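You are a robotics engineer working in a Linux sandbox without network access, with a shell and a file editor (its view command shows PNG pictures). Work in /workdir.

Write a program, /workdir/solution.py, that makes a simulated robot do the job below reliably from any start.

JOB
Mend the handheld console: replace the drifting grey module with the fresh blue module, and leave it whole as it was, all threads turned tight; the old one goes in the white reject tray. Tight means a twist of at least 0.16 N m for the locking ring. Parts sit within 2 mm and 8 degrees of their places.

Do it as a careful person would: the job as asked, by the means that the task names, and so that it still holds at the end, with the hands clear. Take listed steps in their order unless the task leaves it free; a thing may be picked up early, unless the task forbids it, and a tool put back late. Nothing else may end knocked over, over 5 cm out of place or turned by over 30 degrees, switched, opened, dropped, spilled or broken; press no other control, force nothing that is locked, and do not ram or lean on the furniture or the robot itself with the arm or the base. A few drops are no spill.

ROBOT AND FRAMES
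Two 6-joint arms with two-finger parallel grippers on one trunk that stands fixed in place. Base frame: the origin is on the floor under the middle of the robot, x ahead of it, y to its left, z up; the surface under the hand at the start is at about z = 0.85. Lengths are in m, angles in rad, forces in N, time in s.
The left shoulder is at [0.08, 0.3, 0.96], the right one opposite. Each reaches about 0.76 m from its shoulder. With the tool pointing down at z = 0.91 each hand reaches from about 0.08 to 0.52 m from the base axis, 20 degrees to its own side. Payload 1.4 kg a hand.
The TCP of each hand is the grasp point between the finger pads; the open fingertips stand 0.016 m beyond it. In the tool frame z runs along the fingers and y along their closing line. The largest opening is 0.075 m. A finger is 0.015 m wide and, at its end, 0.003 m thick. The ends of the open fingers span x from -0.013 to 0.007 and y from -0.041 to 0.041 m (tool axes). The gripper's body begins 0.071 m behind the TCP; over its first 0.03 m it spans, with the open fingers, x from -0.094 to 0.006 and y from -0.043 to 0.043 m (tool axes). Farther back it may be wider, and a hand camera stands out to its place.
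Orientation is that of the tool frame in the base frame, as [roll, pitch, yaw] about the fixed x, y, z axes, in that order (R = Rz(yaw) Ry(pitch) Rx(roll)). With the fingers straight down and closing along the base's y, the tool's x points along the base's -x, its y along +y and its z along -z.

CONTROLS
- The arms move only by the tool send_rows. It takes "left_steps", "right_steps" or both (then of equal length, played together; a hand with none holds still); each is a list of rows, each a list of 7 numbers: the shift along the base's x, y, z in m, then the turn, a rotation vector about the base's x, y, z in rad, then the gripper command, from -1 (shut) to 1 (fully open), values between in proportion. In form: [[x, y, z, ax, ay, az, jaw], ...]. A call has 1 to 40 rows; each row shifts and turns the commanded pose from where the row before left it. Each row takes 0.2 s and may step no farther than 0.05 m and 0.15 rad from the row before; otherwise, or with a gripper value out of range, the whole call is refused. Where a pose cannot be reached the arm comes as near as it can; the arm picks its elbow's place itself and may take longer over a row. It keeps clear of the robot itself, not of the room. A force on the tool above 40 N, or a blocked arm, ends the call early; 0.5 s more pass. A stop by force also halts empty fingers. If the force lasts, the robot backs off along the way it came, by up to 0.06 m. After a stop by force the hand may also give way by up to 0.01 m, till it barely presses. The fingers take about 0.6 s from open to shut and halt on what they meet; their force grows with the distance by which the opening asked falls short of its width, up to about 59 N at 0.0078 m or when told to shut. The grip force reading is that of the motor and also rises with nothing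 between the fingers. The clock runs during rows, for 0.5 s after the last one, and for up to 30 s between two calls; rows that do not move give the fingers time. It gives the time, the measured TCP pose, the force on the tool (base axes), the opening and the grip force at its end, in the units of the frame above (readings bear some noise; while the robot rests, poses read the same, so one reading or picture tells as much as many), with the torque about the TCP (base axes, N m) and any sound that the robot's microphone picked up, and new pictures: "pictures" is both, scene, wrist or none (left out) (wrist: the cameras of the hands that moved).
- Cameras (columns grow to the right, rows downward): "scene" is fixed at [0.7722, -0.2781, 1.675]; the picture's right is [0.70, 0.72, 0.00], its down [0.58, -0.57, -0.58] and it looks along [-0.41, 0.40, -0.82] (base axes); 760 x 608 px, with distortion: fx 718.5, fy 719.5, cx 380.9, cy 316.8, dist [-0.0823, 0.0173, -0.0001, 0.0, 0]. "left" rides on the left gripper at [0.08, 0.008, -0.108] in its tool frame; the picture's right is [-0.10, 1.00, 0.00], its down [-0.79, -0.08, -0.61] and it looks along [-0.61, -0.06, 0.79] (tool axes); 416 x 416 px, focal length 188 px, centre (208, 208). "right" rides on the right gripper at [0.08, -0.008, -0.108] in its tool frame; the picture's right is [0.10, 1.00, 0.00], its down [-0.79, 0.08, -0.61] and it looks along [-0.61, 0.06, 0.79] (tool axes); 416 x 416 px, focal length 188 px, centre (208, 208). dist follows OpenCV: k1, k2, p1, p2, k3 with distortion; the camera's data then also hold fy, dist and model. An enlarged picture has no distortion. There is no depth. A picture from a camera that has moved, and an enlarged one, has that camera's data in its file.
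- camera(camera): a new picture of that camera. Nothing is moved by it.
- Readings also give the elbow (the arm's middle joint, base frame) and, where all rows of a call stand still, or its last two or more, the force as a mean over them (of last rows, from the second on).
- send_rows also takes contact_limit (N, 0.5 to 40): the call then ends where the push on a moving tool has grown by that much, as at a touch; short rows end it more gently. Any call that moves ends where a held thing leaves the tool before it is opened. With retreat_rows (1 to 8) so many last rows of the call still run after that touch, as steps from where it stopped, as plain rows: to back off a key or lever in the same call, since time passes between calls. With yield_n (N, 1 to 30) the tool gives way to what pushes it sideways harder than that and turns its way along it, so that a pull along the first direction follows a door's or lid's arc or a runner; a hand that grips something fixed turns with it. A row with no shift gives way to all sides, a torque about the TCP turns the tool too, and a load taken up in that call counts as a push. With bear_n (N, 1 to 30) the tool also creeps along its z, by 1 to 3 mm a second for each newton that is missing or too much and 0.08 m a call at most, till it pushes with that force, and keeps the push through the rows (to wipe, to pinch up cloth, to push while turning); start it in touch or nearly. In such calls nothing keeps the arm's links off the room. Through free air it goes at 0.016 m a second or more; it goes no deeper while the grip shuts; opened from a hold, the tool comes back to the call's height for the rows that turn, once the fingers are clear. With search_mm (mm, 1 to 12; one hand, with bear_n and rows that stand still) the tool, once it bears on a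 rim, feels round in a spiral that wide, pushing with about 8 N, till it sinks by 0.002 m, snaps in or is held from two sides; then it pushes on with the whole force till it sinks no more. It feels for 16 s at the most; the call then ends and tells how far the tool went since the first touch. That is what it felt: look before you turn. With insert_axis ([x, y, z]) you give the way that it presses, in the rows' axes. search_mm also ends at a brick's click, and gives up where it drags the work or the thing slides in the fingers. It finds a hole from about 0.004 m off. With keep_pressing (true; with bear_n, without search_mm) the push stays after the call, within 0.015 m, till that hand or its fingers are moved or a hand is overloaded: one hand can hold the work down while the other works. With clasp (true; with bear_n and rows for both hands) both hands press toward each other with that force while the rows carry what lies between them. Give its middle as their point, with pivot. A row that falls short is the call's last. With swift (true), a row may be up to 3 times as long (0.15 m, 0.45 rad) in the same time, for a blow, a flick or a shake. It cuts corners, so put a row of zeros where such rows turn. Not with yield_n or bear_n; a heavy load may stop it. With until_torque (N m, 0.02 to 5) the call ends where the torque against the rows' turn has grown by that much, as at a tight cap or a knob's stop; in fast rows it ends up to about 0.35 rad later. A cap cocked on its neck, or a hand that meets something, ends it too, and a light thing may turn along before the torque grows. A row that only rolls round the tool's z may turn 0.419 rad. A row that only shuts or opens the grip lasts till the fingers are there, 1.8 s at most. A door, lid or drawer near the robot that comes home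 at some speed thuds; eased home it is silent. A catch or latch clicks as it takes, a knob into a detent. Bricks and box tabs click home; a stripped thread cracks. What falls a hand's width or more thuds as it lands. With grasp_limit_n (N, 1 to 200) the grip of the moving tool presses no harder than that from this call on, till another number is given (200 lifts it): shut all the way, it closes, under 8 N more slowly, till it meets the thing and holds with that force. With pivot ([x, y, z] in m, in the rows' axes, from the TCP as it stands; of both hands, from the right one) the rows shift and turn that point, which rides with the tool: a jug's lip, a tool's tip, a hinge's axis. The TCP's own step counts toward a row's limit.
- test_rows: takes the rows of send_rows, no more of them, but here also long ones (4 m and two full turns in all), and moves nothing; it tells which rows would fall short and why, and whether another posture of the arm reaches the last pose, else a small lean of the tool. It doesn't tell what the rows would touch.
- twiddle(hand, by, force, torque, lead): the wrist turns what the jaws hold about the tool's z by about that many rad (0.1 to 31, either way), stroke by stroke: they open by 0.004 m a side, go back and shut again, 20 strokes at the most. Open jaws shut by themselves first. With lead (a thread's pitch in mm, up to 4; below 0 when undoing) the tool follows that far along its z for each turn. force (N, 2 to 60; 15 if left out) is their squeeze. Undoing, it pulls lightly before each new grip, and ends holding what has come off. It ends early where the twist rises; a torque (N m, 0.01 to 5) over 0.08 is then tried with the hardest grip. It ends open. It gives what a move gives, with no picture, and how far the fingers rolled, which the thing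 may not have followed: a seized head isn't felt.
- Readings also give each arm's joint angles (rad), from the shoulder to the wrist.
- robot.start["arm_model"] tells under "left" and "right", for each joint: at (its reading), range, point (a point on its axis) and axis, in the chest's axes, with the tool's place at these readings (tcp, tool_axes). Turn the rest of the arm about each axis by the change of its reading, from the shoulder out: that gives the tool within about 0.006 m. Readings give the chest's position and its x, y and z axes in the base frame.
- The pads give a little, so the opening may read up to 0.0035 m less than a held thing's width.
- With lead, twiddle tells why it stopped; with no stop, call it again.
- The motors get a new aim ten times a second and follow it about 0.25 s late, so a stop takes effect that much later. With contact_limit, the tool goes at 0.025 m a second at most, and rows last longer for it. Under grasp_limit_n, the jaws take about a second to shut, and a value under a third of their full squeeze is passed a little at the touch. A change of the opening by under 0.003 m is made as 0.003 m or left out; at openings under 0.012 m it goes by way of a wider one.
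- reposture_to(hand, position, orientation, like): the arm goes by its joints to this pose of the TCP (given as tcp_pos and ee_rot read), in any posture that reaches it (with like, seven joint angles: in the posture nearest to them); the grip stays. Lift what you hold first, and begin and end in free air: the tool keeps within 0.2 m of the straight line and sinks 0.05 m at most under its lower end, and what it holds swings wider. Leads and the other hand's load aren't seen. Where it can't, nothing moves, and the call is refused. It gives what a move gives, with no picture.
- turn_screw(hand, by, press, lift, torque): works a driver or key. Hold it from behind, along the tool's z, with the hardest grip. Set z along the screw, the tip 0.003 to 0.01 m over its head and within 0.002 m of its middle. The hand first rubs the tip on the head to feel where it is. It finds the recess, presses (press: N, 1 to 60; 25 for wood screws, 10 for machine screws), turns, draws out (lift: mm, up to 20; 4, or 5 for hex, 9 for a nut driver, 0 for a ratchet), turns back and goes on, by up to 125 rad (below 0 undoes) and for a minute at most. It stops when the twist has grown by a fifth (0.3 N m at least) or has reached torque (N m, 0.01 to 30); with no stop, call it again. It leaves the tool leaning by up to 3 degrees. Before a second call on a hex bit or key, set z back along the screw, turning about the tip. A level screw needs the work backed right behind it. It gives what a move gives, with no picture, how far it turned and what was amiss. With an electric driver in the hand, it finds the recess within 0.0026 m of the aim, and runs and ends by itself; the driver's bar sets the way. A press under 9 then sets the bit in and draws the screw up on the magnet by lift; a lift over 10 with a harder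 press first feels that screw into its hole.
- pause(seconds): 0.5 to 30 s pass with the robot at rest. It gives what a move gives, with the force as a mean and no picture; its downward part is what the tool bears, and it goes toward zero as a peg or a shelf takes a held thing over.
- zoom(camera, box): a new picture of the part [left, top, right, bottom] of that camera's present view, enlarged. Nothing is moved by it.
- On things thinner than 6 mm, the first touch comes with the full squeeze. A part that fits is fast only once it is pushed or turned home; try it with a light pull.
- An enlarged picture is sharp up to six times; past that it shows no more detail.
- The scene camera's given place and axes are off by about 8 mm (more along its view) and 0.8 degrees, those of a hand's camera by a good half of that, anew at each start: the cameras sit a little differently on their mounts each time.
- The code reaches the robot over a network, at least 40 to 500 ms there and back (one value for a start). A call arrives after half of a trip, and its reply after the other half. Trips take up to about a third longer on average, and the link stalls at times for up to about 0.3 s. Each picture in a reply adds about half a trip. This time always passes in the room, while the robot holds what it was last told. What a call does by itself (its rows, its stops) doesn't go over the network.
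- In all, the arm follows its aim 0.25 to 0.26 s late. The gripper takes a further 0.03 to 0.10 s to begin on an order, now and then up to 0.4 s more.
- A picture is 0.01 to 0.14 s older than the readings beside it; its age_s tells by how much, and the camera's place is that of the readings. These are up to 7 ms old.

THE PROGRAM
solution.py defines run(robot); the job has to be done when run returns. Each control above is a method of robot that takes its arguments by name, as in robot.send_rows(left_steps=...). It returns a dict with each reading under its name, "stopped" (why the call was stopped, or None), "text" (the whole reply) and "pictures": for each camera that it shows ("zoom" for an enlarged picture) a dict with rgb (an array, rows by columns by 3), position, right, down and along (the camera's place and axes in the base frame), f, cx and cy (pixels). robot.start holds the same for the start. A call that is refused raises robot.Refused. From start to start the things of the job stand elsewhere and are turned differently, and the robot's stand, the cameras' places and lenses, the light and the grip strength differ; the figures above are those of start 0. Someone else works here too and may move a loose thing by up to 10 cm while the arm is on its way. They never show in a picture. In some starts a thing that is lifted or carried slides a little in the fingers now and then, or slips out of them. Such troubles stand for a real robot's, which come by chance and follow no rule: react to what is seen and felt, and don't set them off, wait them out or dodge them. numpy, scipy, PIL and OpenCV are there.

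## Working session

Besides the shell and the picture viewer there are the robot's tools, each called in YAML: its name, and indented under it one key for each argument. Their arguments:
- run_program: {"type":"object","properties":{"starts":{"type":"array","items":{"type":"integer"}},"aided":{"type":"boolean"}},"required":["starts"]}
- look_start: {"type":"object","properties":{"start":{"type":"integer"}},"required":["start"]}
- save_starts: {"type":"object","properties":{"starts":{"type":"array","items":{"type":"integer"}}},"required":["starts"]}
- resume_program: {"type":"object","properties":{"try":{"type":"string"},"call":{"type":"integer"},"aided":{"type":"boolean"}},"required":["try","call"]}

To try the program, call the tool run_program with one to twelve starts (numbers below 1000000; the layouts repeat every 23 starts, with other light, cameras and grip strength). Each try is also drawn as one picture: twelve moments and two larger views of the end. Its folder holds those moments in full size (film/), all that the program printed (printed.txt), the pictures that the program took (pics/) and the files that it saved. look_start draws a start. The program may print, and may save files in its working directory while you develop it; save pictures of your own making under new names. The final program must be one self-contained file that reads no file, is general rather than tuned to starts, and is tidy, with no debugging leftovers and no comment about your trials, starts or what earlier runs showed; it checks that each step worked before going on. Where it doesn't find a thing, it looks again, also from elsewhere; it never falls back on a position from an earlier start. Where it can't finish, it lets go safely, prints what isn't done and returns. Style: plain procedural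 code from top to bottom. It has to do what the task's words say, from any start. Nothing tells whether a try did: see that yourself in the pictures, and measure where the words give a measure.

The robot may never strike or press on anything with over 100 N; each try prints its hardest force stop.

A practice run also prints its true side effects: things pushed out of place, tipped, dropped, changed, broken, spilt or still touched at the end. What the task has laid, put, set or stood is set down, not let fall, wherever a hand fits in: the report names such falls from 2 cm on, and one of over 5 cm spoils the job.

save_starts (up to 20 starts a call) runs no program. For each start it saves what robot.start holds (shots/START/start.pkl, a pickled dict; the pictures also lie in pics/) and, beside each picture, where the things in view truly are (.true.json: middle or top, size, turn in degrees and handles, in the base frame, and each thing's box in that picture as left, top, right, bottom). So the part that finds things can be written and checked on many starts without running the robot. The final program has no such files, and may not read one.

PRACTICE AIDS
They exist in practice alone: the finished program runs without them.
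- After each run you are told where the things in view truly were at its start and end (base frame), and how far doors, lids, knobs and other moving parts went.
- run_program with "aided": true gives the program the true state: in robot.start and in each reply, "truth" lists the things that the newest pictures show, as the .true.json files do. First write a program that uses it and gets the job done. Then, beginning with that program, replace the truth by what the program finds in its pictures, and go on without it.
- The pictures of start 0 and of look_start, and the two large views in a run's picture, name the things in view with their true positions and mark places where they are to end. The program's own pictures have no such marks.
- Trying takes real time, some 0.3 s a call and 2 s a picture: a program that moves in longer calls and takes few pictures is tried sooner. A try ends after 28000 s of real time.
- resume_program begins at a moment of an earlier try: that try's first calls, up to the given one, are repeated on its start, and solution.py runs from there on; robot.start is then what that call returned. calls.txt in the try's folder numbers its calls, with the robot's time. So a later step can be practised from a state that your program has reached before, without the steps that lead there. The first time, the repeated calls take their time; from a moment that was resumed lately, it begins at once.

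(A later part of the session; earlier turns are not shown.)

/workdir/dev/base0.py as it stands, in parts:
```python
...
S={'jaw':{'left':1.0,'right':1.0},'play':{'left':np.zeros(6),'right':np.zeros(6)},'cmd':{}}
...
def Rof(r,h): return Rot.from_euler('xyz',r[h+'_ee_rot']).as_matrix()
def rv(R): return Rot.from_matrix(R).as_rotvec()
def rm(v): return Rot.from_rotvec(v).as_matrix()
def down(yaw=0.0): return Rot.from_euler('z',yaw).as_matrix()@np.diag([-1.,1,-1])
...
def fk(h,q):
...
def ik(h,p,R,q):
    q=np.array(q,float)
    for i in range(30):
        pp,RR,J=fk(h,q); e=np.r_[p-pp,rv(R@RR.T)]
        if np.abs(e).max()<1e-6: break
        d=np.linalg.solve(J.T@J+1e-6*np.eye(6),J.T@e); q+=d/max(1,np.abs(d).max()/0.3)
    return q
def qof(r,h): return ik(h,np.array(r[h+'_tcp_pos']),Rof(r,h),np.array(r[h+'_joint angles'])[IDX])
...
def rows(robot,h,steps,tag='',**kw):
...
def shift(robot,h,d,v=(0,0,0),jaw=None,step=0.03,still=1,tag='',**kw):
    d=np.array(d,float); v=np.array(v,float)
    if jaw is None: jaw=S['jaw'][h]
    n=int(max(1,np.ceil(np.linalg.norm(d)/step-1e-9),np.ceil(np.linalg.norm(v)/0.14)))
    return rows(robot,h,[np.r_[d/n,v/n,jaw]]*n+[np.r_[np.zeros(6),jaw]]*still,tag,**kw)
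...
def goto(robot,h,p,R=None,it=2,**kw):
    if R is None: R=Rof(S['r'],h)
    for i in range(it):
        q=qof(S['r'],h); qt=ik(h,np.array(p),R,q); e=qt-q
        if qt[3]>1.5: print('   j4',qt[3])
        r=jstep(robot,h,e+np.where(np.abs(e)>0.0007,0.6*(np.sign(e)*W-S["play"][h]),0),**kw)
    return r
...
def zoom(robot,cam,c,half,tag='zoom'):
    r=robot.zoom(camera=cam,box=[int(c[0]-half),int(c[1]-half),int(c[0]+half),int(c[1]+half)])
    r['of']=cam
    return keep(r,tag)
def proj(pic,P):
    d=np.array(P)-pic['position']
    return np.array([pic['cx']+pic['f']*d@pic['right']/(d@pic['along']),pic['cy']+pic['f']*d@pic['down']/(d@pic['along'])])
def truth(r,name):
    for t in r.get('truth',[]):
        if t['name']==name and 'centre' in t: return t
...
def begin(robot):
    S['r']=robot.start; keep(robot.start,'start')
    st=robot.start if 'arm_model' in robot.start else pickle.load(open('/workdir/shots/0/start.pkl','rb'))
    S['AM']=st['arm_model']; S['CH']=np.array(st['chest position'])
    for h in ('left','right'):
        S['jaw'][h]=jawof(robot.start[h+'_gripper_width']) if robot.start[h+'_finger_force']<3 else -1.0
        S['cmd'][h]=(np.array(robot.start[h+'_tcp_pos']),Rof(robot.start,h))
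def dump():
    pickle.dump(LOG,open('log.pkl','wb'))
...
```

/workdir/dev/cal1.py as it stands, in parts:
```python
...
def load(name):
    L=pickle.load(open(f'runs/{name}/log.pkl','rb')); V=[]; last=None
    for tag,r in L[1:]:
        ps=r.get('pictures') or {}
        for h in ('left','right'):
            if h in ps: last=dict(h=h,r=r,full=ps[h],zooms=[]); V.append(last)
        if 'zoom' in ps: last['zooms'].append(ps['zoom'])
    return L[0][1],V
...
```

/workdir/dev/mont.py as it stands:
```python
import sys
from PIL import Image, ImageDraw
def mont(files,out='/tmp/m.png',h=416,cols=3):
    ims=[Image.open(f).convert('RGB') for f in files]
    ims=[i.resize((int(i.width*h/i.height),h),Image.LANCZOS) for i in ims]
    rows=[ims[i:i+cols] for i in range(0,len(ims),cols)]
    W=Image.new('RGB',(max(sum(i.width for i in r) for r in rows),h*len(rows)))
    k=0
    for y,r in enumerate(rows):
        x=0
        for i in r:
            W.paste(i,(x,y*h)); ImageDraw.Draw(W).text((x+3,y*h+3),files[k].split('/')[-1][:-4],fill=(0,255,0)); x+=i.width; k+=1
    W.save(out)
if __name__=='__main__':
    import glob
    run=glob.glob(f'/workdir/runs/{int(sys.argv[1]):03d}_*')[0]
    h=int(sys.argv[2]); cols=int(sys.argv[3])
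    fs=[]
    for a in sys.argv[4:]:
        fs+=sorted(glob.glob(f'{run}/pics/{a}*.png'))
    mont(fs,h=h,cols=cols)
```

```bash
cd /workdir
tail -n 32 runs/013_start0/calls.txt | cut -c1-150; ls runs/013_start0/pics | grep png | tr '\n' ' '; ls runs/012_start0/pics | grep png | tr '\n' ' '; ls runs/009_start0/pics | grep png | tr '\n' ' '
```

```text
174 246.2 s zoom
175 246.5 s camera
176 246.7 s zoom
177 248.8 s send_rows
178 249.1 s zoom
179 251.2 s send_rows
180 251.4 s zoom
181 253.6 s send_rows
182 253.8 s zoom
183 255.2 s send_rows
184 256.4 s send_rows
185 257.5 s send_rows
186 258.6 s send_rows
187 258.7 s zoom
188 260.4 s send_rows
189 260.6 s zoom
190 261.9 s send_rows
191 263.3 s send_rows
192 264.8 s send_rows
193 266.1 s send_rows
194 267.5 s send_rows
195 268.8 s send_rows
196 270.2 s send_rows
197 271.5 s send_rows
198 272.8 s send_rows
199 273.1 s zoom
200 273.3 s camera
201 273.5 s zoom
202 274.6 s send_rows
203 274.8 s zoom
204 277.1 s send_rows
205 277.3 s zoom
219_zoom.png 224_zoom.png 226_zoom.png 227_left.png 228_left.png 230_left.png 231_left.png 232_left.png 233_left.png 234_left.png 235_left.png 236_left.png 237_zoom.png 238_right.png 239_zoom.png 241_zoom.png 244_zoom.png 199_zoom.png 201_left.png 203_left.png 205_left.png 206_left.png 209_zoom.png 210_right.png 211_zoom.png 212_left.png 213_zoom.png 214_left.png 215_zoom.png 216_left.png 217_zoom.png 000_left.png 000_right.png 000_scene.png 015_zoom.png 017_zoom.png 023_left.png 025_zoom.png 027_left.png 028_left.png 029_left.png 031_left.png 033_left.png 034_zoom.png 042_zoom.png 044_zoom.png 055_left.png 058_left.png 059_left.png 060_left.png 061_left.png 064_left.png 064_scene.png 065_zoom.png 066_left.png 067_zoom.png 068_right.png 069_zoom.png 
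```

```bash
cd /workdir; python3 - <<'E'
import sys; sys.path.insert(0,'dev')
from mont import mont
fs=['runs/012_start0/pics/%s.png'%n for n in ('199_zoom','209_zoom','211_zoom','213_zoom','215_zoom','217_zoom')]+['runs/013_start0/pics/%s.png'%n for n in ('224_zoom','226_zoom','237_zoom','239_zoom','241_zoom','244_zoom')]
mont(fs,h=416,cols=4)
E
```

```text
(no output)
```

View /tmp/m.png

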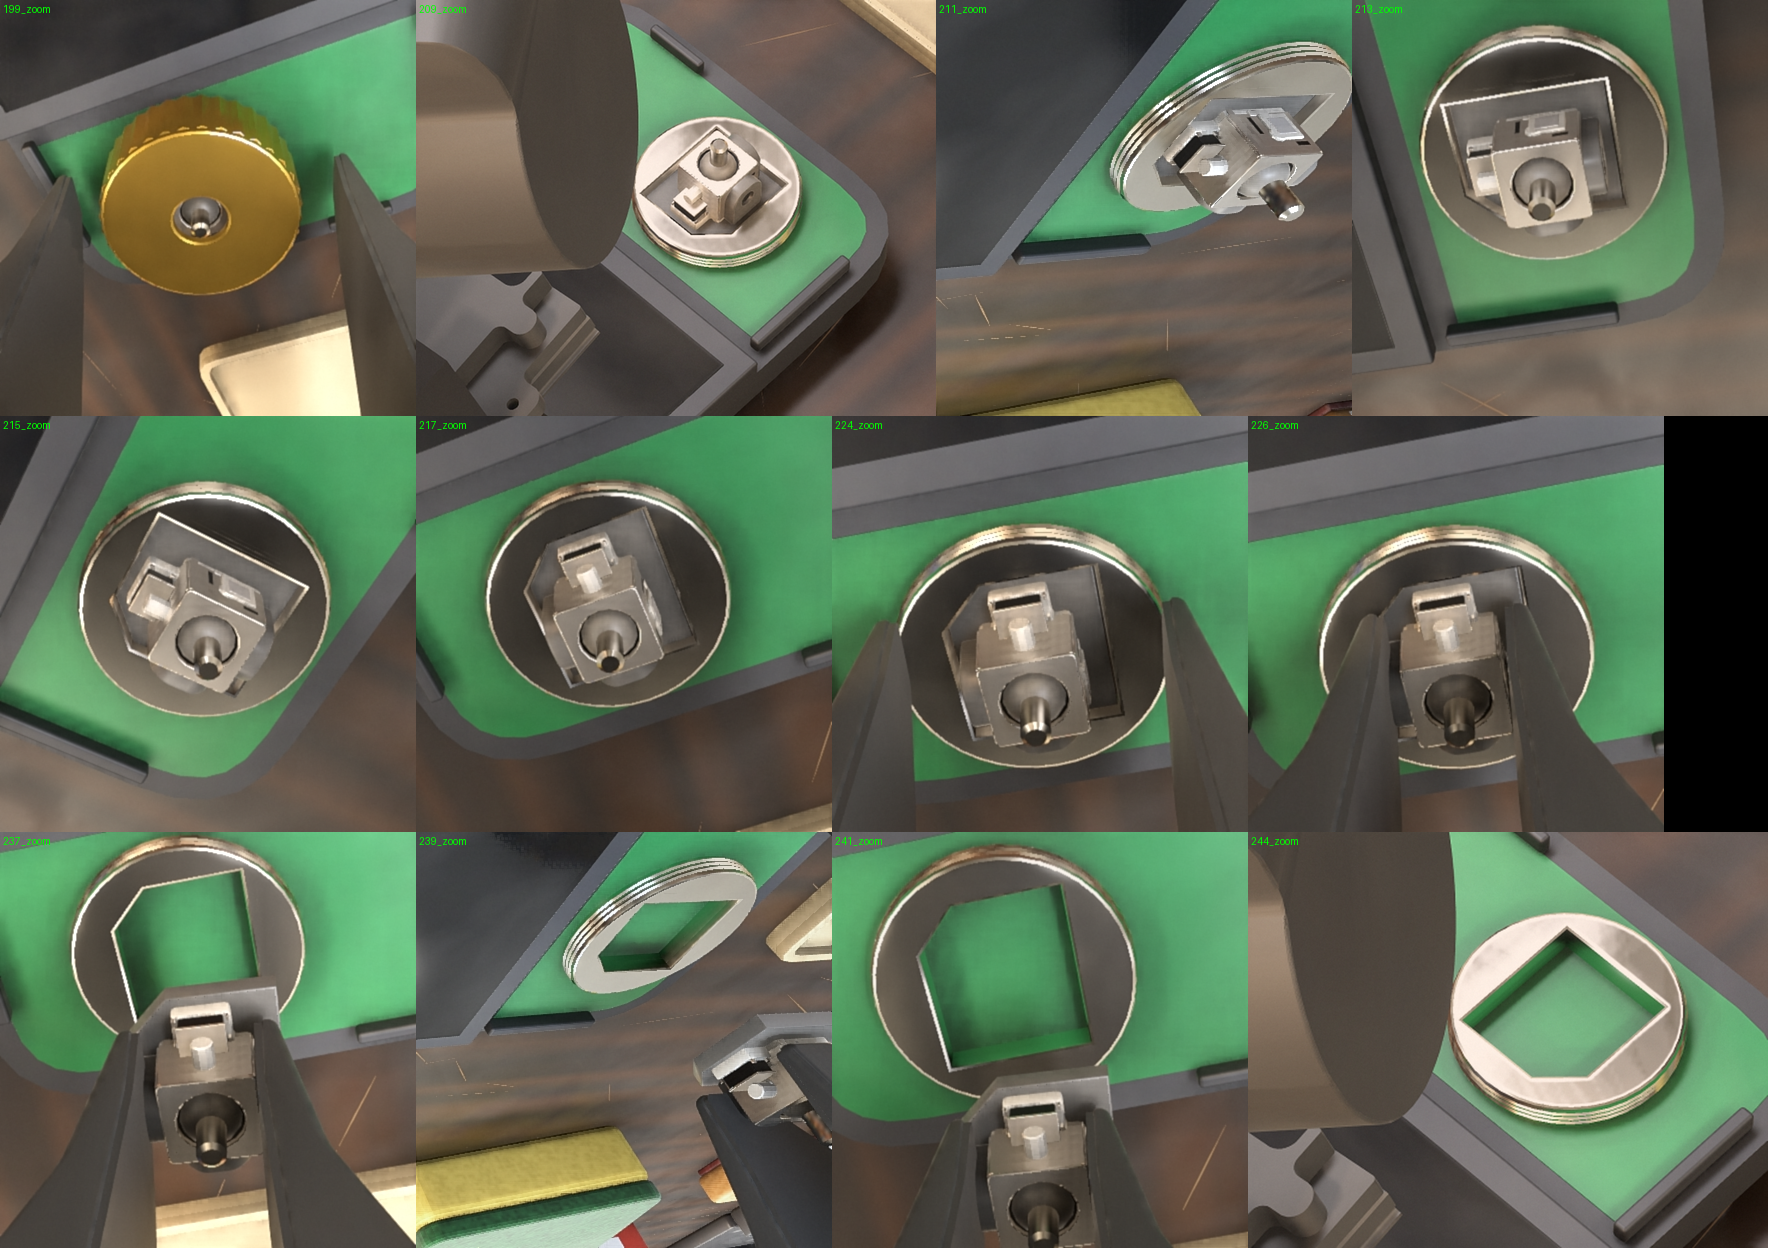

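```bash
cd /workdir; python3 - <<'E'
import pickle,numpy as np
L=pickle.load(open('runs/013_start0/log.pkl','rb'))
for tag,r in L:
    if 'truth' in r and r['truth'] and 'left_tcp_pos' in r:
        t=[t for t in r['truth'] if 'drift' in t['name']]
        print(tag,r['clock'],r['left_tcp_pos'],r['left_ee_rot'],r['left_ft_force'],r['left_gripper_width'],r['left_finger_force'],[(x.get('centre'),x.get('yaw'),x.get('tilt')) for x in t if 'centre' in x])
print(t); print(L[-2][1]['text'])
E
cat dev/e1.py | tail -40
```

```text
start 253.8 [0.4356, 0.1077, 0.912] [3.136, -0.016, -1.744] [3.1, -0.8, -0.1] 0.0605 0.1 [([0.432, 0.111, 0.875], -90.0, 0)]
 255.2 [0.4351, 0.1097, 0.9112] [-3.138, -0.004, -1.56] [6.5, -1.7, 0.8] 0.0353 0.1 [([0.432, 0.111, 0.875], -90.0, 0)]
 256.4 [0.4355, 0.1075, 0.891] [-3.13, -0.003, -1.565] [-1.3, -0.1, 2.4] 0.0353 0.0 [([0.432, 0.111, 0.875], -90.0, 0)]
 257.5 [0.4345, 0.1084, 0.8867] [3.14, 0.0, -1.569] [-3.9, 2.7, -0.3] 0.0353 0.0 [([0.432, 0.111, 0.875], -90.0, 0)]
 258.6 [0.4366, 0.1077, 0.8868] [3.138, -0.004, -1.574] [-3.7, 1.3, -1.7] 0.0353 0.0 [([0.432, 0.111, 0.875], -90.0, 0)]
grip 260.4 [0.4375, 0.1066, 0.8866] [3.138, -0.002, -1.578] [-2.7, 0.5, -0.9] 0.0161 26.6 [([0.432, 0.111, 0.875], -90.0, 0)]
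 261.9 [0.4371, 0.1066, 0.8867] [3.136, -0.002, -1.574] [-3.9, 1.4, -1.5] 0.0161 26.4 [([0.432, 0.111, 0.875], -90.0, 0)]
 263.3 [0.437, 0.1064, 0.8868] [3.131, 0.0, -1.573] [-3.2, 1.2, -2.0] 0.0161 25.8 [([0.433, 0.111, 0.875], -90.0, 1)]
 264.8 [0.4372, 0.1064, 0.8888] [3.128, 0.0, -1.567] [-6.7, 2.5, -3.2] 0.0155 28.3 [([0.433, 0.111, 0.877], -91.0, 1)]
 266.1 [0.437, 0.1065, 0.8892] [3.126, 0.002, -1.567] [-3.5, 1.4, -4.2] 0.0155 27.9 [([0.433, 0.111, 0.877], -91.0, 1)]
 267.5 [0.4369, 0.107, 0.8898] [3.124, 0.002, -1.566] [-4.3, 1.2, -4.9] 0.0155 27.5 [([0.433, 0.111, 0.877], -91.0, 1)]
 268.8 [0.4357, 0.1072, 0.8959] [3.115, 0.005, -1.567] [0.4, 0.2, -1.7] 0.0152 26.6 [([0.431, 0.112, 0.884], -93.0, 2)]
 270.2 [0.4356, 0.107, 0.8987] [3.115, 0.007, -1.569] [-0.6, -0.3, -1.5] 0.0152 26.7 [([0.431, 0.112, 0.887], -93.0, 2)]
 271.5 [0.4352, 0.1069, 0.9013] [3.112, 0.007, -1.569] [0.0, -0.6, -1.3] 0.0152 27.7 [([0.43, 0.112, 0.889], -93.0, 3)]
 272.8 [0.4359, 0.1066, 0.9224] [3.114, 0.007, -1.569] [0.5, 0.0, -0.4] 0.0152 27.0 [([0.431, 0.111, 0.91], -93.0, 3)]
 274.6 [0.4369, 0.1257, 0.9088] [-3.136, 0.004, -1.583] [4.7, -1.2, 0.5] 0.0152 26.5 [([0.431, 0.129, 0.897], -94.0, 1)]
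 277.1 [0.4347, 0.2503, 0.9343] [-3.135, -0.009, -2.443] [-3.6, -0.8, -1.4] 0.0152 27.4 [([0.434, 0.253, 0.924], -143.0, 2)]
[{'name': 'drifting grey module', 'centre': [0.434, 0.253, 0.924], 'size': [0.024, 0.021, 0.022], 'yaw': -143.0, 'tilt': 2, 'foot_top_z': [0.913, 0.936]}]
clock: 277.1
left_tcp_pos: [0.4347, 0.2503, 0.9343]
left_ee_rot: [-3.135, -0.009, -2.443]
left_ft_force: [-3.6, -0.8, -1.4]
left_ft_torque: [0.03, -0.01, 0.01]
left_gripper_width: 0.0152
left_finger_force: 27.4
left_joint angles: [0.049, 0.546, 0.0, 1.311, 1.286, 1.56, 0.745]
left_elbow: [0.2171, 0.292, 1.1859]
right_tcp_pos: [0.4198, -0.0088, 0.8827]
right_ee_rot: [2.906, 0.25, -3.091]
right_ft_force: [-0.3, -1.4, 21.8]
right_ft_torque: [0.11, -0.01, 0.02]
right_gripper_width: 0.0
right_finger_force: 42.7
right_joint angles: [0.606, 0.616, 0.0, 1.414, 0.777, 1.499, 0.538]
right_elbow: [0.2022, -0.2021, 1.175]
left joints allow a turn about the tool's z of: [2.967, -1.222]
chest position: [-0.0003, -0.0, 0.9599]
chest axes: [[1.0, 0.0, 0.0003], [0.0, 1.0, 0.0], [-0.0003, 0.0, 1.0]]
def run(robot):
    begin(robot); L='left'
    S['jaw']['left']=jawof(0.06)
    sc=pickle.load(open('/workdir/shots/0/start.pkl','rb'))['pictures']['scene']
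    r=goto(robot,L,[0.435,0.108,0.91],down(np.pi/2),it=1,jaw=jawof(0.035))
    r=goto(robot,L,[0.436,0.108,0.887],down(np.pi/2),it=3)
    zoom(robot,L,(208,190),35)
    grip(robot,L,0,n=1,grasp_limit_n=30)
    zoom(robot,L,(208,190),35)
    for i in range(8):
        r=shift(robot,L,[0,0,0.003],still=2,pictures='wrist'); tr(r,['grey'])
    r=shift(robot,L,[0,0,0.02],still=2,pictures='wrist'); tr(r,['grey'])
    zoom(robot,L,(208,190),35)
    r=cam(robot,'right')
    zoom(robot,'right',np.clip(proj(r['pictures']['right'],[0.432,0.111,0.885]),50,366),50)
    r=goto(robot,L,[0.436,0.125,0.91],down(np.pi/2),it=1)
    zoom(robot,L,(208,175),35)
    r=goto(robot,L,[0.436,0.25,0.93],down(0.7),it=1)
    zoom(robot,'scene',proj(sc,[0.432,0.111,0.87]),25)
    dump()
```

```bash
cd /workdir; cat > dev/base1.py <<'E'
SG=np.array([1,1,-1,1,1,1.])
def brief(r,h,tag=''):
    e=Rot.from_matrix(Rof(r,h)@down().T).as_euler('ZYX',degrees=True)
    t=[x for x in r.get('truth',[]) if 'centre' in x and S.get('watch','#') in x['name']]
    known=('clock','left_','right_','chest','left joints','right joints')
    extra=' | '.join(l for l in r['text'].split('\n') if not l.startswith(known))
    print(tag,'p',(np.array(r[h+'_tcp_pos'])*1e3).round(1),'ypr',e.round(1),'F',r.get(h+'_mean force',r[h+'_ft_force']),'Tz',r[h+'_ft_torque'][2],'w',r[h+'_gripper_width'],*[(x['centre'],x['yaw'],x['tilt']) for x in t[:1]],extra)
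show=brief
def jrows(robot,h,qs,tag,**kw):
    p,R=S['cmd'][h]; st=[]
    for q in qs:
        p2,R2,_=fk(h,q); d=np.r_[p2-p,rv(R2@R.T)]; n=int(max(1,np.ceil(np.linalg.norm(d[:3])/0.03),np.ceil(np.linalg.norm(d[3:])/0.14)))
        st+=[np.r_[d/n,S['jaw'][h]]]*n; p,R=p2,R2
    return rows(robot,h,st,tag,**kw)
def dither(n=10,a=1.8,b=0.5): return [(-1)**i*x*W*SG for i,x in enumerate(np.linspace(a,b,n))]+[np.zeros(6)]
def settle(robot,h,p=None,R=None,tag='settle',**kw):
    q=qof(S['r'],h); pc,Rc=S['cmd'][h]
    qt=ik(h,np.array(pc if p is None else p),Rc if R is None else R,q)
    r=jrows(robot,h,[qt]+[qt+d for d in dither()],tag,**kw)
    S['cmd'][h]=(np.array(r[h+'_tcp_pos']),Rof(r,h))
    return r
def loadq(h,q,F,T=(0,0,0),lever=0.022):
    p,R,J=fk(h,q); F=np.array(F,float)
    return q+J.T@np.r_[F,np.cross(R[:,2]*lever,F)+T]/K
E
cat > dev/e4.py <<'E'
def run(robot):
    begin(robot); L='left'; S['watch']='drift'
    R0=down(np.pi/2+0.06); p0=np.array([0.4372,0.1064,0.887])
    settle(robot,L,p0+[0,0,0.03],R0)
    for off in ([0,0],[0.002,0],[0,-0.002]):
        p=p0+np.r_[off,0]
        settle(robot,L,p+[0,0,0.012],R0)
        settle(robot,L,p+[0,0,0.012],R0,pictures='wrist')
        zoom(robot,L,(208,180),35)
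        r=rows(robot,L,[np.r_[np.zeros(6),-1]]*3,'search',bear_n=12,search_mm=3,pictures='wrist')
        zoom(robot,L,(208,180),35)
        r=shift(robot,L,[0,0,0.06],step=0.005,pictures='wrist',tag='up')
        settle(robot,L)
    dump()
E
cat dev/base0.py dev/base1.py dev/e4.py > solution.py
```

```text
(no output)
```

resume_program:
  try: "013_start0"
  call: 198
  aided: true

```text
start 0: the program ran to its end; ended at 371 s after 22 calls; force stops 0; side effects: handheld is still touched; handheld worn is still touched; picture: runs/016_start0/film.png
truly, at the start (base frame, m): fresh blue module middle [0.521, 0.292, 0.861], turned 77.0 degrees; console grip cover middle [0.42, 0.111, 0.874], turned -90.0 degrees; console thumb cap middle [0.432, 0.111, 0.887], turned -90.0 degrees; white reject tray top [0.41, -0.185, 0.854], turned -90.0 degrees; spares tray middle [0.41, 0.225, 0.853], turned -90.0 degrees; white reject tray middle [0.41, -0.185, 0.853], turned -90.0 degrees; rubber stamp middle [0.615, 0.335, 0.889], turned -90.0 degrees; board brush middle [0.595, -0.2, 0.867], turned -10.0 degrees; repair ticket middle [0.587, 0.45, 0.85], turned -90.0 degrees; sponge middle [0.6, 0.17, 0.866]; handheld console middle [0.42, 0.02, 0.873], turned -90.0 degrees; ink pad middle [0.7, 0.445, 0.858], turned -90.0 degrees; flux-stained main board middle [0.613, -0.05, 0.854], turned -90.0 degrees; scrap tray middle [0.72, 0.25, 0.867], turned -90.0 degrees; worn joystick module middle [0.723, 0.272, 0.863], turned -90.0 degrees; new joystick module middle [0.696, 0.16, 0.863], turned -90.0 degrees
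truly, at the end (base frame, m): fresh blue module middle [0.521, 0.292, 0.861], turned 77.0 degrees; locking ring middle [0.426, 0.223, 0.862], turned -93.0 degrees; console grip cover middle [0.398, 0.358, 0.86], turned -92.0 degrees; drifting grey module middle [0.422, 0.106, 0.91], turned -91.0 degrees; white reject tray top [0.41, -0.185, 0.854], turned -90.0 degrees; handheld console middle [0.421, 0.02, 0.873], turned -90.0 degrees; spares tray middle [0.41, 0.225, 0.853], turned -90.0 degrees; white reject tray middle [0.41, -0.185, 0.853], turned -90.0 degrees; flux-stained main board middle [0.613, -0.05, 0.854], turned -90.0 degrees; sponge middle [0.6, 0.17, 0.866]; board tray middle [0.655, -0.05, 0.856], turned -90.0 degrees; board brush middle [0.595, -0.2, 0.867], turned -10.0 degrees; unsoldered main board middle [0.701, -0.05, 0.854], turned -90.0 degrees; new joystick module middle [0.696, 0.084, 0.863], turned -90.0 degrees; new joystick module middle [0.696, 0.122, 0.863], turned -90.0 degrees; new joystick module middle [0.696, 0.16, 0.863], turned -90.0 degrees
 [-0.8, 0.4, -0.1] Tz -0.01 w 0.0152 ([0.432, 0.112, 0.91], -90.0, 0) 
settle p [437.  105.6 901.8] ypr [93.2  0.6 -0.2] F [-5.6, 2.1, -1.1] Tz -0.06 w 0.0152 ([0.432, 0.11, 0.89], -90.0, 1) 
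settle p [438.1 106.3 900.3] ypr [93.4  0.5 -0.4] F [1.7, -0.1, -0.2] Tz 0.03 w 0.0152 ([0.432, 0.11, 0.888], -90.0, 1) 
search p [438.9 104.3 890.2] ypr [89.6  1.7 -1.9] F [-2.03, 1.25, 8.9] Tz 0.06 w 0.0152 ([0.434, 0.11, 0.88], -94.0, 2) left hand out of reach, approached as far as the arm can: row 3 (row 3: the arm would meet the robot's body; short by 0.0 m and 0.0 rad) | the left tool went since the first touch: [-0.0003, 0.0004, -0.0001]
up p [434.2 103.1 917.8] ypr [89.7  0.4 -0.1] F [-0.4, 0.6, -1.9] Tz -0.03 w 0.0152 ([0.43, 0.108, 0.905], -94.0, 1) 
settle p [435.4 102.5 921.4] ypr [89.9  0.4 -0.3] F [1.1, -0.6, 0.9] Tz 0.04 w 0.0152 ([0.43, 0.107, 0.909], -94.0, 1) 
settle p [437.5 105.9 901.5] ypr [93.   0.8 -0.2] F [0.0, 0.1, -0.1] Tz -0.02 w 0.0152 ([0.432, 0.109, 0.889], -91.0, 1) 
settle p [438.1 106.  901.6] ypr [93.2  0.6 -0.2] F [0.7, -0.7, -0.8] Tz -0.02 w 0.0152 ([0.432, 0.11, 0.889], -91.0, 1) 
search p [439.6 103.6 890.6] ypr [87.9  1.9 -1.9] F [-1.98, 1.07, 8.86] Tz 0.08 w 0.0152 ([0.435, 0.109, 0.88], -96.0, 1) left hand out of reach, approached as far as the arm can: row 3 (row 3: the arm would meet the robot's body; short by 0.0 m and 0.0 rad) | the left tool went since the first touch: [-0.0005, 0.0007, 0.0]
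up p [436.  101.1 919.3] ypr [88.5  0.9 -0. ] F [-1.5, 1.6, -2.1] Tz -0.04 w 0.0152 ([0.431, 0.106, 0.907], -96.0, 1) 
settle p [435.4 100.9 920.5] ypr [88.3  0.6 -0.2] F [-2.4, 0.5, -1.3] Tz -0.02 w 0.0152 ([0.43, 0.105, 0.908], -96.0, 1) 
settle p [436.9 104.8 901.9] ypr [93.6  0.7 -0.3] F [2.4, -0.6, 0.1] Tz 0.05 w 0.0152 ([0.431, 0.108, 0.889], -91.0, 1) 
settle p [437.3 103.4 903.8] ypr [93.1  0.8 -0.6] F [2.4, -0.9, 0.6] Tz 0.0 w 0.0152 ([0.432, 0.107, 0.891], -91.0, 0) 
search p [437.7 101.4 890.8] ypr [93.2  3.2 -2.9] F [-0.85, 1.52, 8.83] Tz -0.02 w 0.0152 ([0.433, 0.106, 0.88], -91.0, 3) left hand out of reach, approached as far as the arm can: row 3 (row 3: the arm would meet the robot's body; short by 0.0 m and 0.0 rad) | the left tool went since the first touch: [0.0003, -0.0003, -0.0001]
up p [426.1 102.4 916. ] ypr [93.4  0.7  0.4] F [0.9, 0.1, -1.3] Tz 0.02 w 0.0152 ([0.421, 0.107, 0.904], -91.0, 2) 
settle p [427.6 101.6 922.2] ypr [93.4  0.7 -0.2] F [-1.0, 0.5, -1.4] Tz 0.02 w 0.0152 ([0.422, 0.106, 0.91], -91.0, 1)
```

```bash
cd /workdir; python3 - <<'E'
import sys,glob; sys.path.insert(0,'dev')
from mont import mont
fs=sorted(glob.glob('runs/016_start0/pics/*zoom.png'))[-6:]
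mont(fs,h=416,cols=4)
E
```

```text
(no output)
```

View /tmp/m.png

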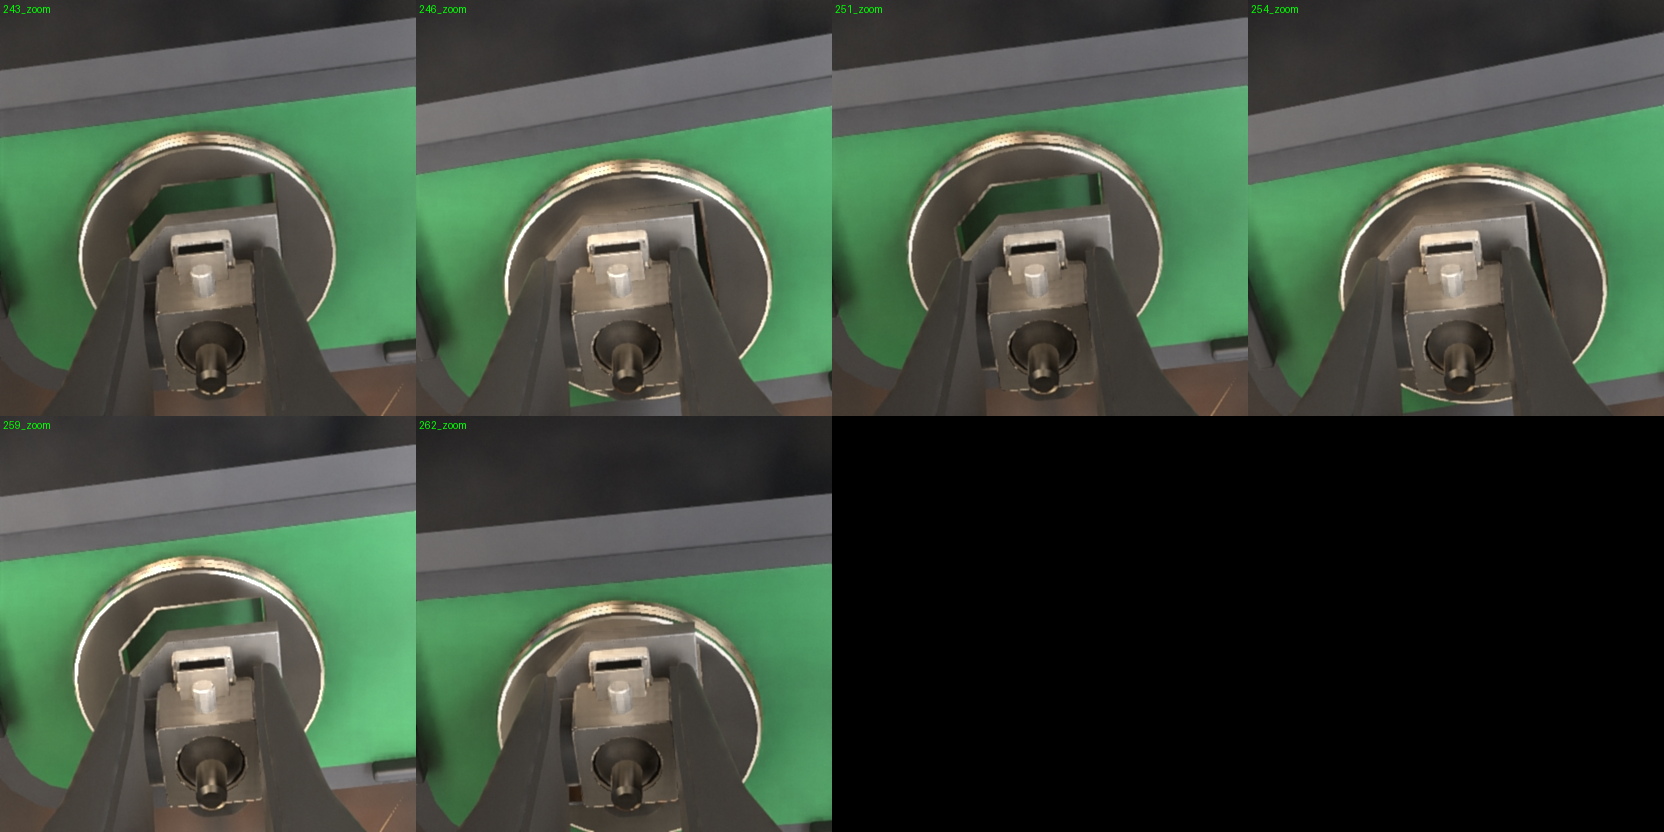

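```bash
cd /workdir
cat > dev/e5.py <<'E'
show=lambda *a,**k:None
def run(robot):
    begin(robot); h='left'
    rng=np.random.default_rng(3)
    t=truth(robot.start,'fresh blue module'); c=np.array(t['centre']); my=np.radians(t['yaw'])
    goto(robot,h,np.array(robot.start[h+'_tcp_pos'])+[0,0,0.05],down(),it=1)
    for yaw in [0.5,1.0,1.5,0,-0.5,-1,-1.5,-2.0,-2.3]:
        for tries in range(200):
            Rt=rm(rng.normal(0,0.15,3)*[1,1,0])@down(yaw)
            pt=c+[0,0,0.036]+rng.uniform(-1,1,3)*[0.008,0.008,0.003]
            q=ik(h,pt,Rt,qof(S['r'],h))
            if q[3]<1.46 and abs(q[5])<2.0: break
        else: continue
        r=goto(robot,h,pt,Rt,it=1,jaw=1)
        Rr=Rof(r,h); pic=dict(position=np.array(r[h+'_tcp_pos'])+Rr@[0.08,0.008,-0.108],right=Rr@[-.1,1,0],down=Rr@[-.79,-.08,-.61],along=Rr@[-.61,-.06,.79],f=188,cx=208,cy=208)
        zoom(robot,h,np.clip(proj(pic,c),35,381),35)
    goto(robot,h,c+[-0.02,0,0.07],down(0.3),it=1,pictures='wrist')
    dump()
E
cat dev/base0.py dev/base1.py dev/e5.py > solution.py
```

```text
(no output)
```

run_program:
  starts: [5,10,13]
  aided: true

```text
start 5: the program ran to its end; ended at 24 s after 18 calls; force stops 0; side effects: none; picture: runs/017_start5/film.png
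truly, at the start (base frame, m): fresh blue module middle [0.453, 0.316, 0.861], turned -101.0 degrees; console grip cover middle [0.42, 0.111, 0.874], turned -90.0 degrees; console thumb cap middle [0.432, 0.111, 0.887], turned -90.0 degrees; white reject tray top [0.41, -0.185, 0.854], turned -90.0 degrees; spares tray middle [0.41, 0.225, 0.853], turned -90.0 degrees; white reject tray middle [0.41, -0.185, 0.853], turned -90.0 degrees; rubber stamp middle [0.615, 0.335, 0.889], turned -90.0 degrees; board brush middle [0.595, -0.2, 0.867], turned -10.0 degrees; sponge middle [0.6, 0.17, 0.866]; handheld console middle [0.42, 0.02, 0.873], turned -90.0 degrees; flux-stained main board middle [0.613, -0.05, 0.854], turned -90.0 degrees; board tray middle [0.655, -0.05, 0.856], turned -90.0 degrees; new joystick module middle [0.696, 0.084, 0.863], turned -90.0 degrees; parts tray middle [0.72, 0.12, 0.861], turned -90.0 degrees; new thumb cap middle [0.742, 0.16, 0.861], turned -90.0 degrees; new thumb cap middle [0.742, 0.122, 0.861], turned -90.0 degrees
truly, at the end (base frame, m): fresh blue module middle [0.453, 0.316, 0.861], turned -101.0 degrees; console grip cover middle [0.42, 0.111, 0.874], turned -90.0 degrees; console thumb cap middle [0.432, 0.111, 0.887], turned -90.0 degrees; white reject tray top [0.41, -0.185, 0.854], turned -90.0 degrees; spares tray middle [0.41, 0.225, 0.853], turned -90.0 degrees; white reject tray middle [0.41, -0.185, 0.853], turned -90.0 degrees; rubber stamp middle [0.615, 0.335, 0.889], turned -90.0 degrees; repair ticket middle [0.587, 0.45, 0.85], turned -90.0 degrees; board brush middle [0.595, -0.2, 0.867], turned -10.0 degrees; sponge middle [0.6, 0.17, 0.866]; ink pad middle [0.7, 0.445, 0.858], turned -90.0 degrees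; scrap tray middle [0.72, 0.25, 0.867], turned -90.0 degrees; handheld console middle [0.42, 0.02, 0.873], turned -90.0 degrees; flux-stained main board middle [0.613, -0.05, 0.854], turned -90.0 degrees; new joystick module middle [0.696, 0.122, 0.863], turned -90.0 degrees; new thumb cap middle [0.742, 0.16, 0.861], turned -90.0 degrees

start 10: the program ran to its end; ended at 22 s after 18 calls; force stops 0; side effects: none; picture: runs/017_start10/film.png
truly, at the start (base frame, m): fresh blue module middle [0.448, 0.319, 0.865], turned -92.0 degrees; console grip cover middle [0.47, 0.161, 0.874], turned -90.0 degrees; console thumb cap middle [0.482, 0.161, 0.887], turned -90.0 degrees; white reject tray top [0.46, -0.135, 0.854], turned -90.0 degrees; spares tray middle [0.465, 0.291, 0.853], turned -129.0 degrees; white reject tray middle [0.46, -0.135, 0.853], turned -90.0 degrees; handheld console middle [0.47, 0.07, 0.873], turned -90.0 degrees; sponge middle [0.65, 0.22, 0.866]; rubber stamp middle [0.665, 0.385, 0.889], turned -90.0 degrees; board brush middle [0.645, -0.15, 0.867], turned -10.0 degrees; repair ticket middle [0.637, 0.5, 0.85], turned -90.0 degrees; scrap tray middle [0.77, 0.3, 0.867], turned -90.0 degrees; ink pad middle [0.75, 0.495, 0.858], turned -90.0 degrees; parts tray middle [0.77, 0.17, 0.861], turned -90.0 degrees; flux-stained main board middle [0.663, 0.0, 0.854], turned -90.0 degrees; flux brush middle [0.818, -0.25, 0.855], turned -88.0 degrees
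truly, at the end (base frame, m): fresh blue module middle [0.448, 0.319, 0.865], turned -92.0 degrees; console grip cover middle [0.47, 0.161, 0.874], turned -90.0 degrees; console thumb cap middle [0.482, 0.161, 0.887], turned -90.0 degrees; white reject tray top [0.46, -0.135, 0.854], turned -90.0 degrees; spares tray middle [0.465, 0.291, 0.853], turned -129.0 degrees; white reject tray middle [0.46, -0.135, 0.853], turned -90.0 degrees; sponge middle [0.65, 0.22, 0.866]; rubber stamp middle [0.665, 0.385, 0.889], turned -90.0 degrees; handheld console middle [0.47, 0.07, 0.873], turned -90.0 degrees; repair ticket middle [0.637, 0.5, 0.85], turned -90.0 degrees; board brush middle [0.645, -0.15, 0.867], turned -10.0 degrees; scrap tray middle [0.77, 0.3, 0.867], turned -90.0 degrees; new joystick module middle [0.746, 0.134, 0.863], turned -90.0 degrees; parts tray middle [0.77, 0.17, 0.861], turned -90.0 degrees; new thumb cap middle [0.792, 0.172, 0.861], turned -90.0 degrees; flux-stained main board middle [0.663, 0.0, 0.854], turned -90.0 degrees

start 13: the program ran to its end; ended at 29 s after 20 calls; force stops 0; side effects: none; picture: runs/017_start13/film.png
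truly, at the start (base frame, m): fresh blue module middle [0.379, 0.277, 0.861], turned 89.0 degrees; console grip cover middle [0.47, 0.161, 0.874], turned -90.0 degrees; console thumb cap middle [0.482, 0.161, 0.887], turned -90.0 degrees; white reject tray top [0.46, -0.135, 0.854], turned -90.0 degrees; spares tray middle [0.46, 0.275, 0.853], turned -90.0 degrees; white reject tray middle [0.46, -0.135, 0.853], turned -90.0 degrees; handheld console middle [0.47, 0.07, 0.873], turned -90.0 degrees; sponge middle [0.65, 0.22, 0.866]; rubber stamp middle [0.665, 0.385, 0.889], turned -90.0 degrees; board brush middle [0.645, -0.15, 0.867], turned -10.0 degrees; repair ticket middle [0.637, 0.5, 0.85], turned -90.0 degrees; new joystick module middle [0.746, 0.21, 0.863], turned -90.0 degrees; new joystick module middle [0.746, 0.172, 0.863], turned -90.0 degrees; scrap tray middle [0.77, 0.3, 0.867], turned -90.0 degrees; new joystick module middle [0.746, 0.134, 0.863], turned -90.0 degrees; ink pad middle [0.75, 0.495, 0.858], turned -90.0 degrees
truly, at the end (base frame, m): fresh blue module middle [0.377, 0.356, 0.861], turned 89.0 degrees; console grip cover middle [0.47, 0.161, 0.874], turned -90.0 degrees; console thumb cap middle [0.482, 0.161, 0.887], turned -90.0 degrees; white reject tray top [0.46, -0.135, 0.854], turned -90.0 degrees; spares tray middle [0.46, 0.275, 0.853], turned -90.0 degrees; white reject tray middle [0.46, -0.135, 0.853], turned -90.0 degrees; handheld console middle [0.47, 0.07, 0.873], turned -90.0 degrees; board brush middle [0.645, -0.15, 0.867], turned -10.0 degrees; sponge middle [0.65, 0.22, 0.866]; rubber stamp middle [0.665, 0.385, 0.889], turned -90.0 degrees; repair ticket middle [0.637, 0.5, 0.85], turned -90.0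 degrees; flux-stained main board middle [0.663, 0.0, 0.854], turned -90.0 degrees; new joystick module middle [0.746, 0.21, 0.863], turned -90.0 degrees; new joystick module middle [0.746, 0.172, 0.863], turned -90.0 degrees; scrap tray middle [0.77, 0.3, 0.867], turned -90.0 degrees; new joystick module middle [0.746, 0.134, 0.863], turned -90.0 degrees
```

```bash
cd /workdir; python3 - <<'E'
import sys,glob; sys.path.insert(0,'dev')
from mont import mont
fs=sorted(glob.glob('runs/017_start5/pics/*zoom.png'))+sorted(glob.glob('runs/017_start10/pics/*zoom.png'))[::2]
mont(fs,h=416,cols=4)
E
```

```text
(no output)
```

View /tmp/m.png

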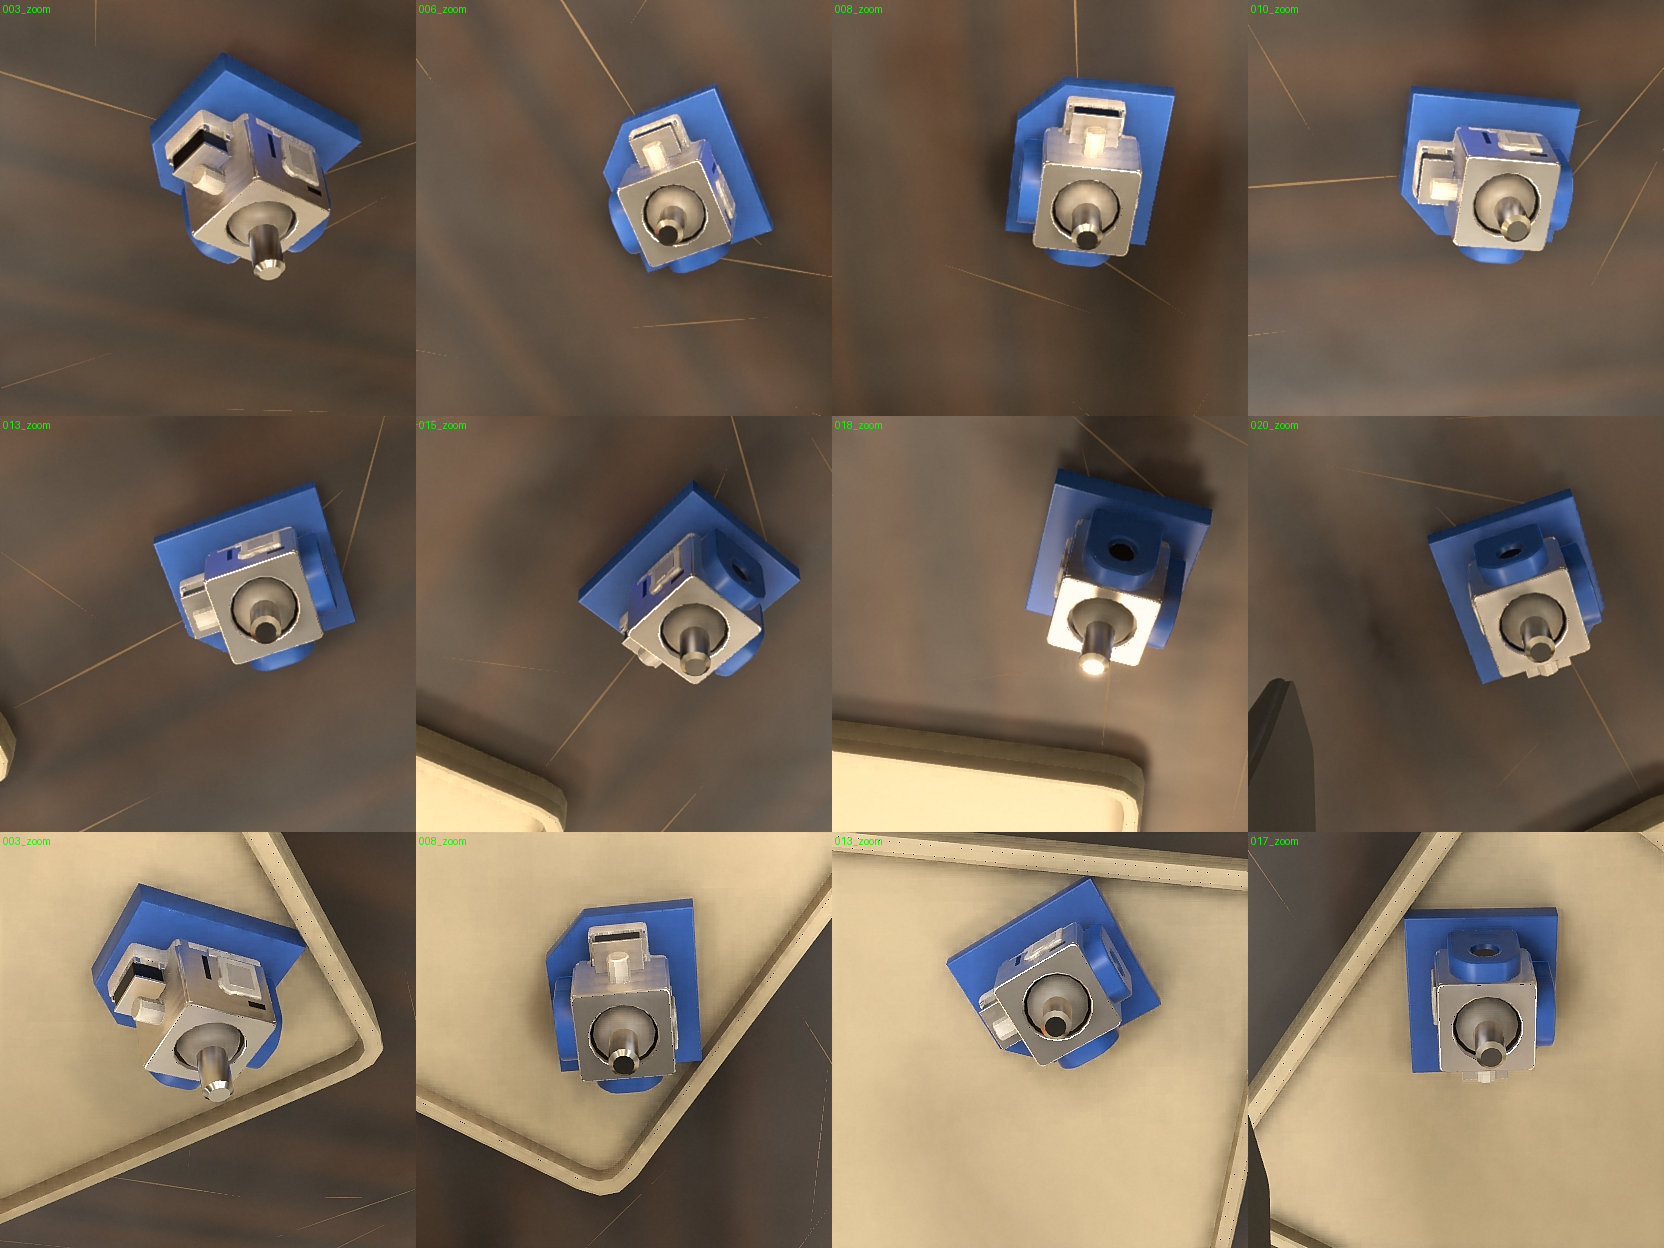

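```bash
cd /workdir
python3 - <<'E'
import sys,glob; sys.path.insert(0,'dev')
from mont import mont
fs=['runs/014_start0/pics/%s.png'%n for n in ('036_left','037_zoom','038_zoom','039_left','040_zoom','041_zoom','043_zoom','046_zoom')]
mont(fs,h=416,cols=4)
E
```

```text
(no output)
```

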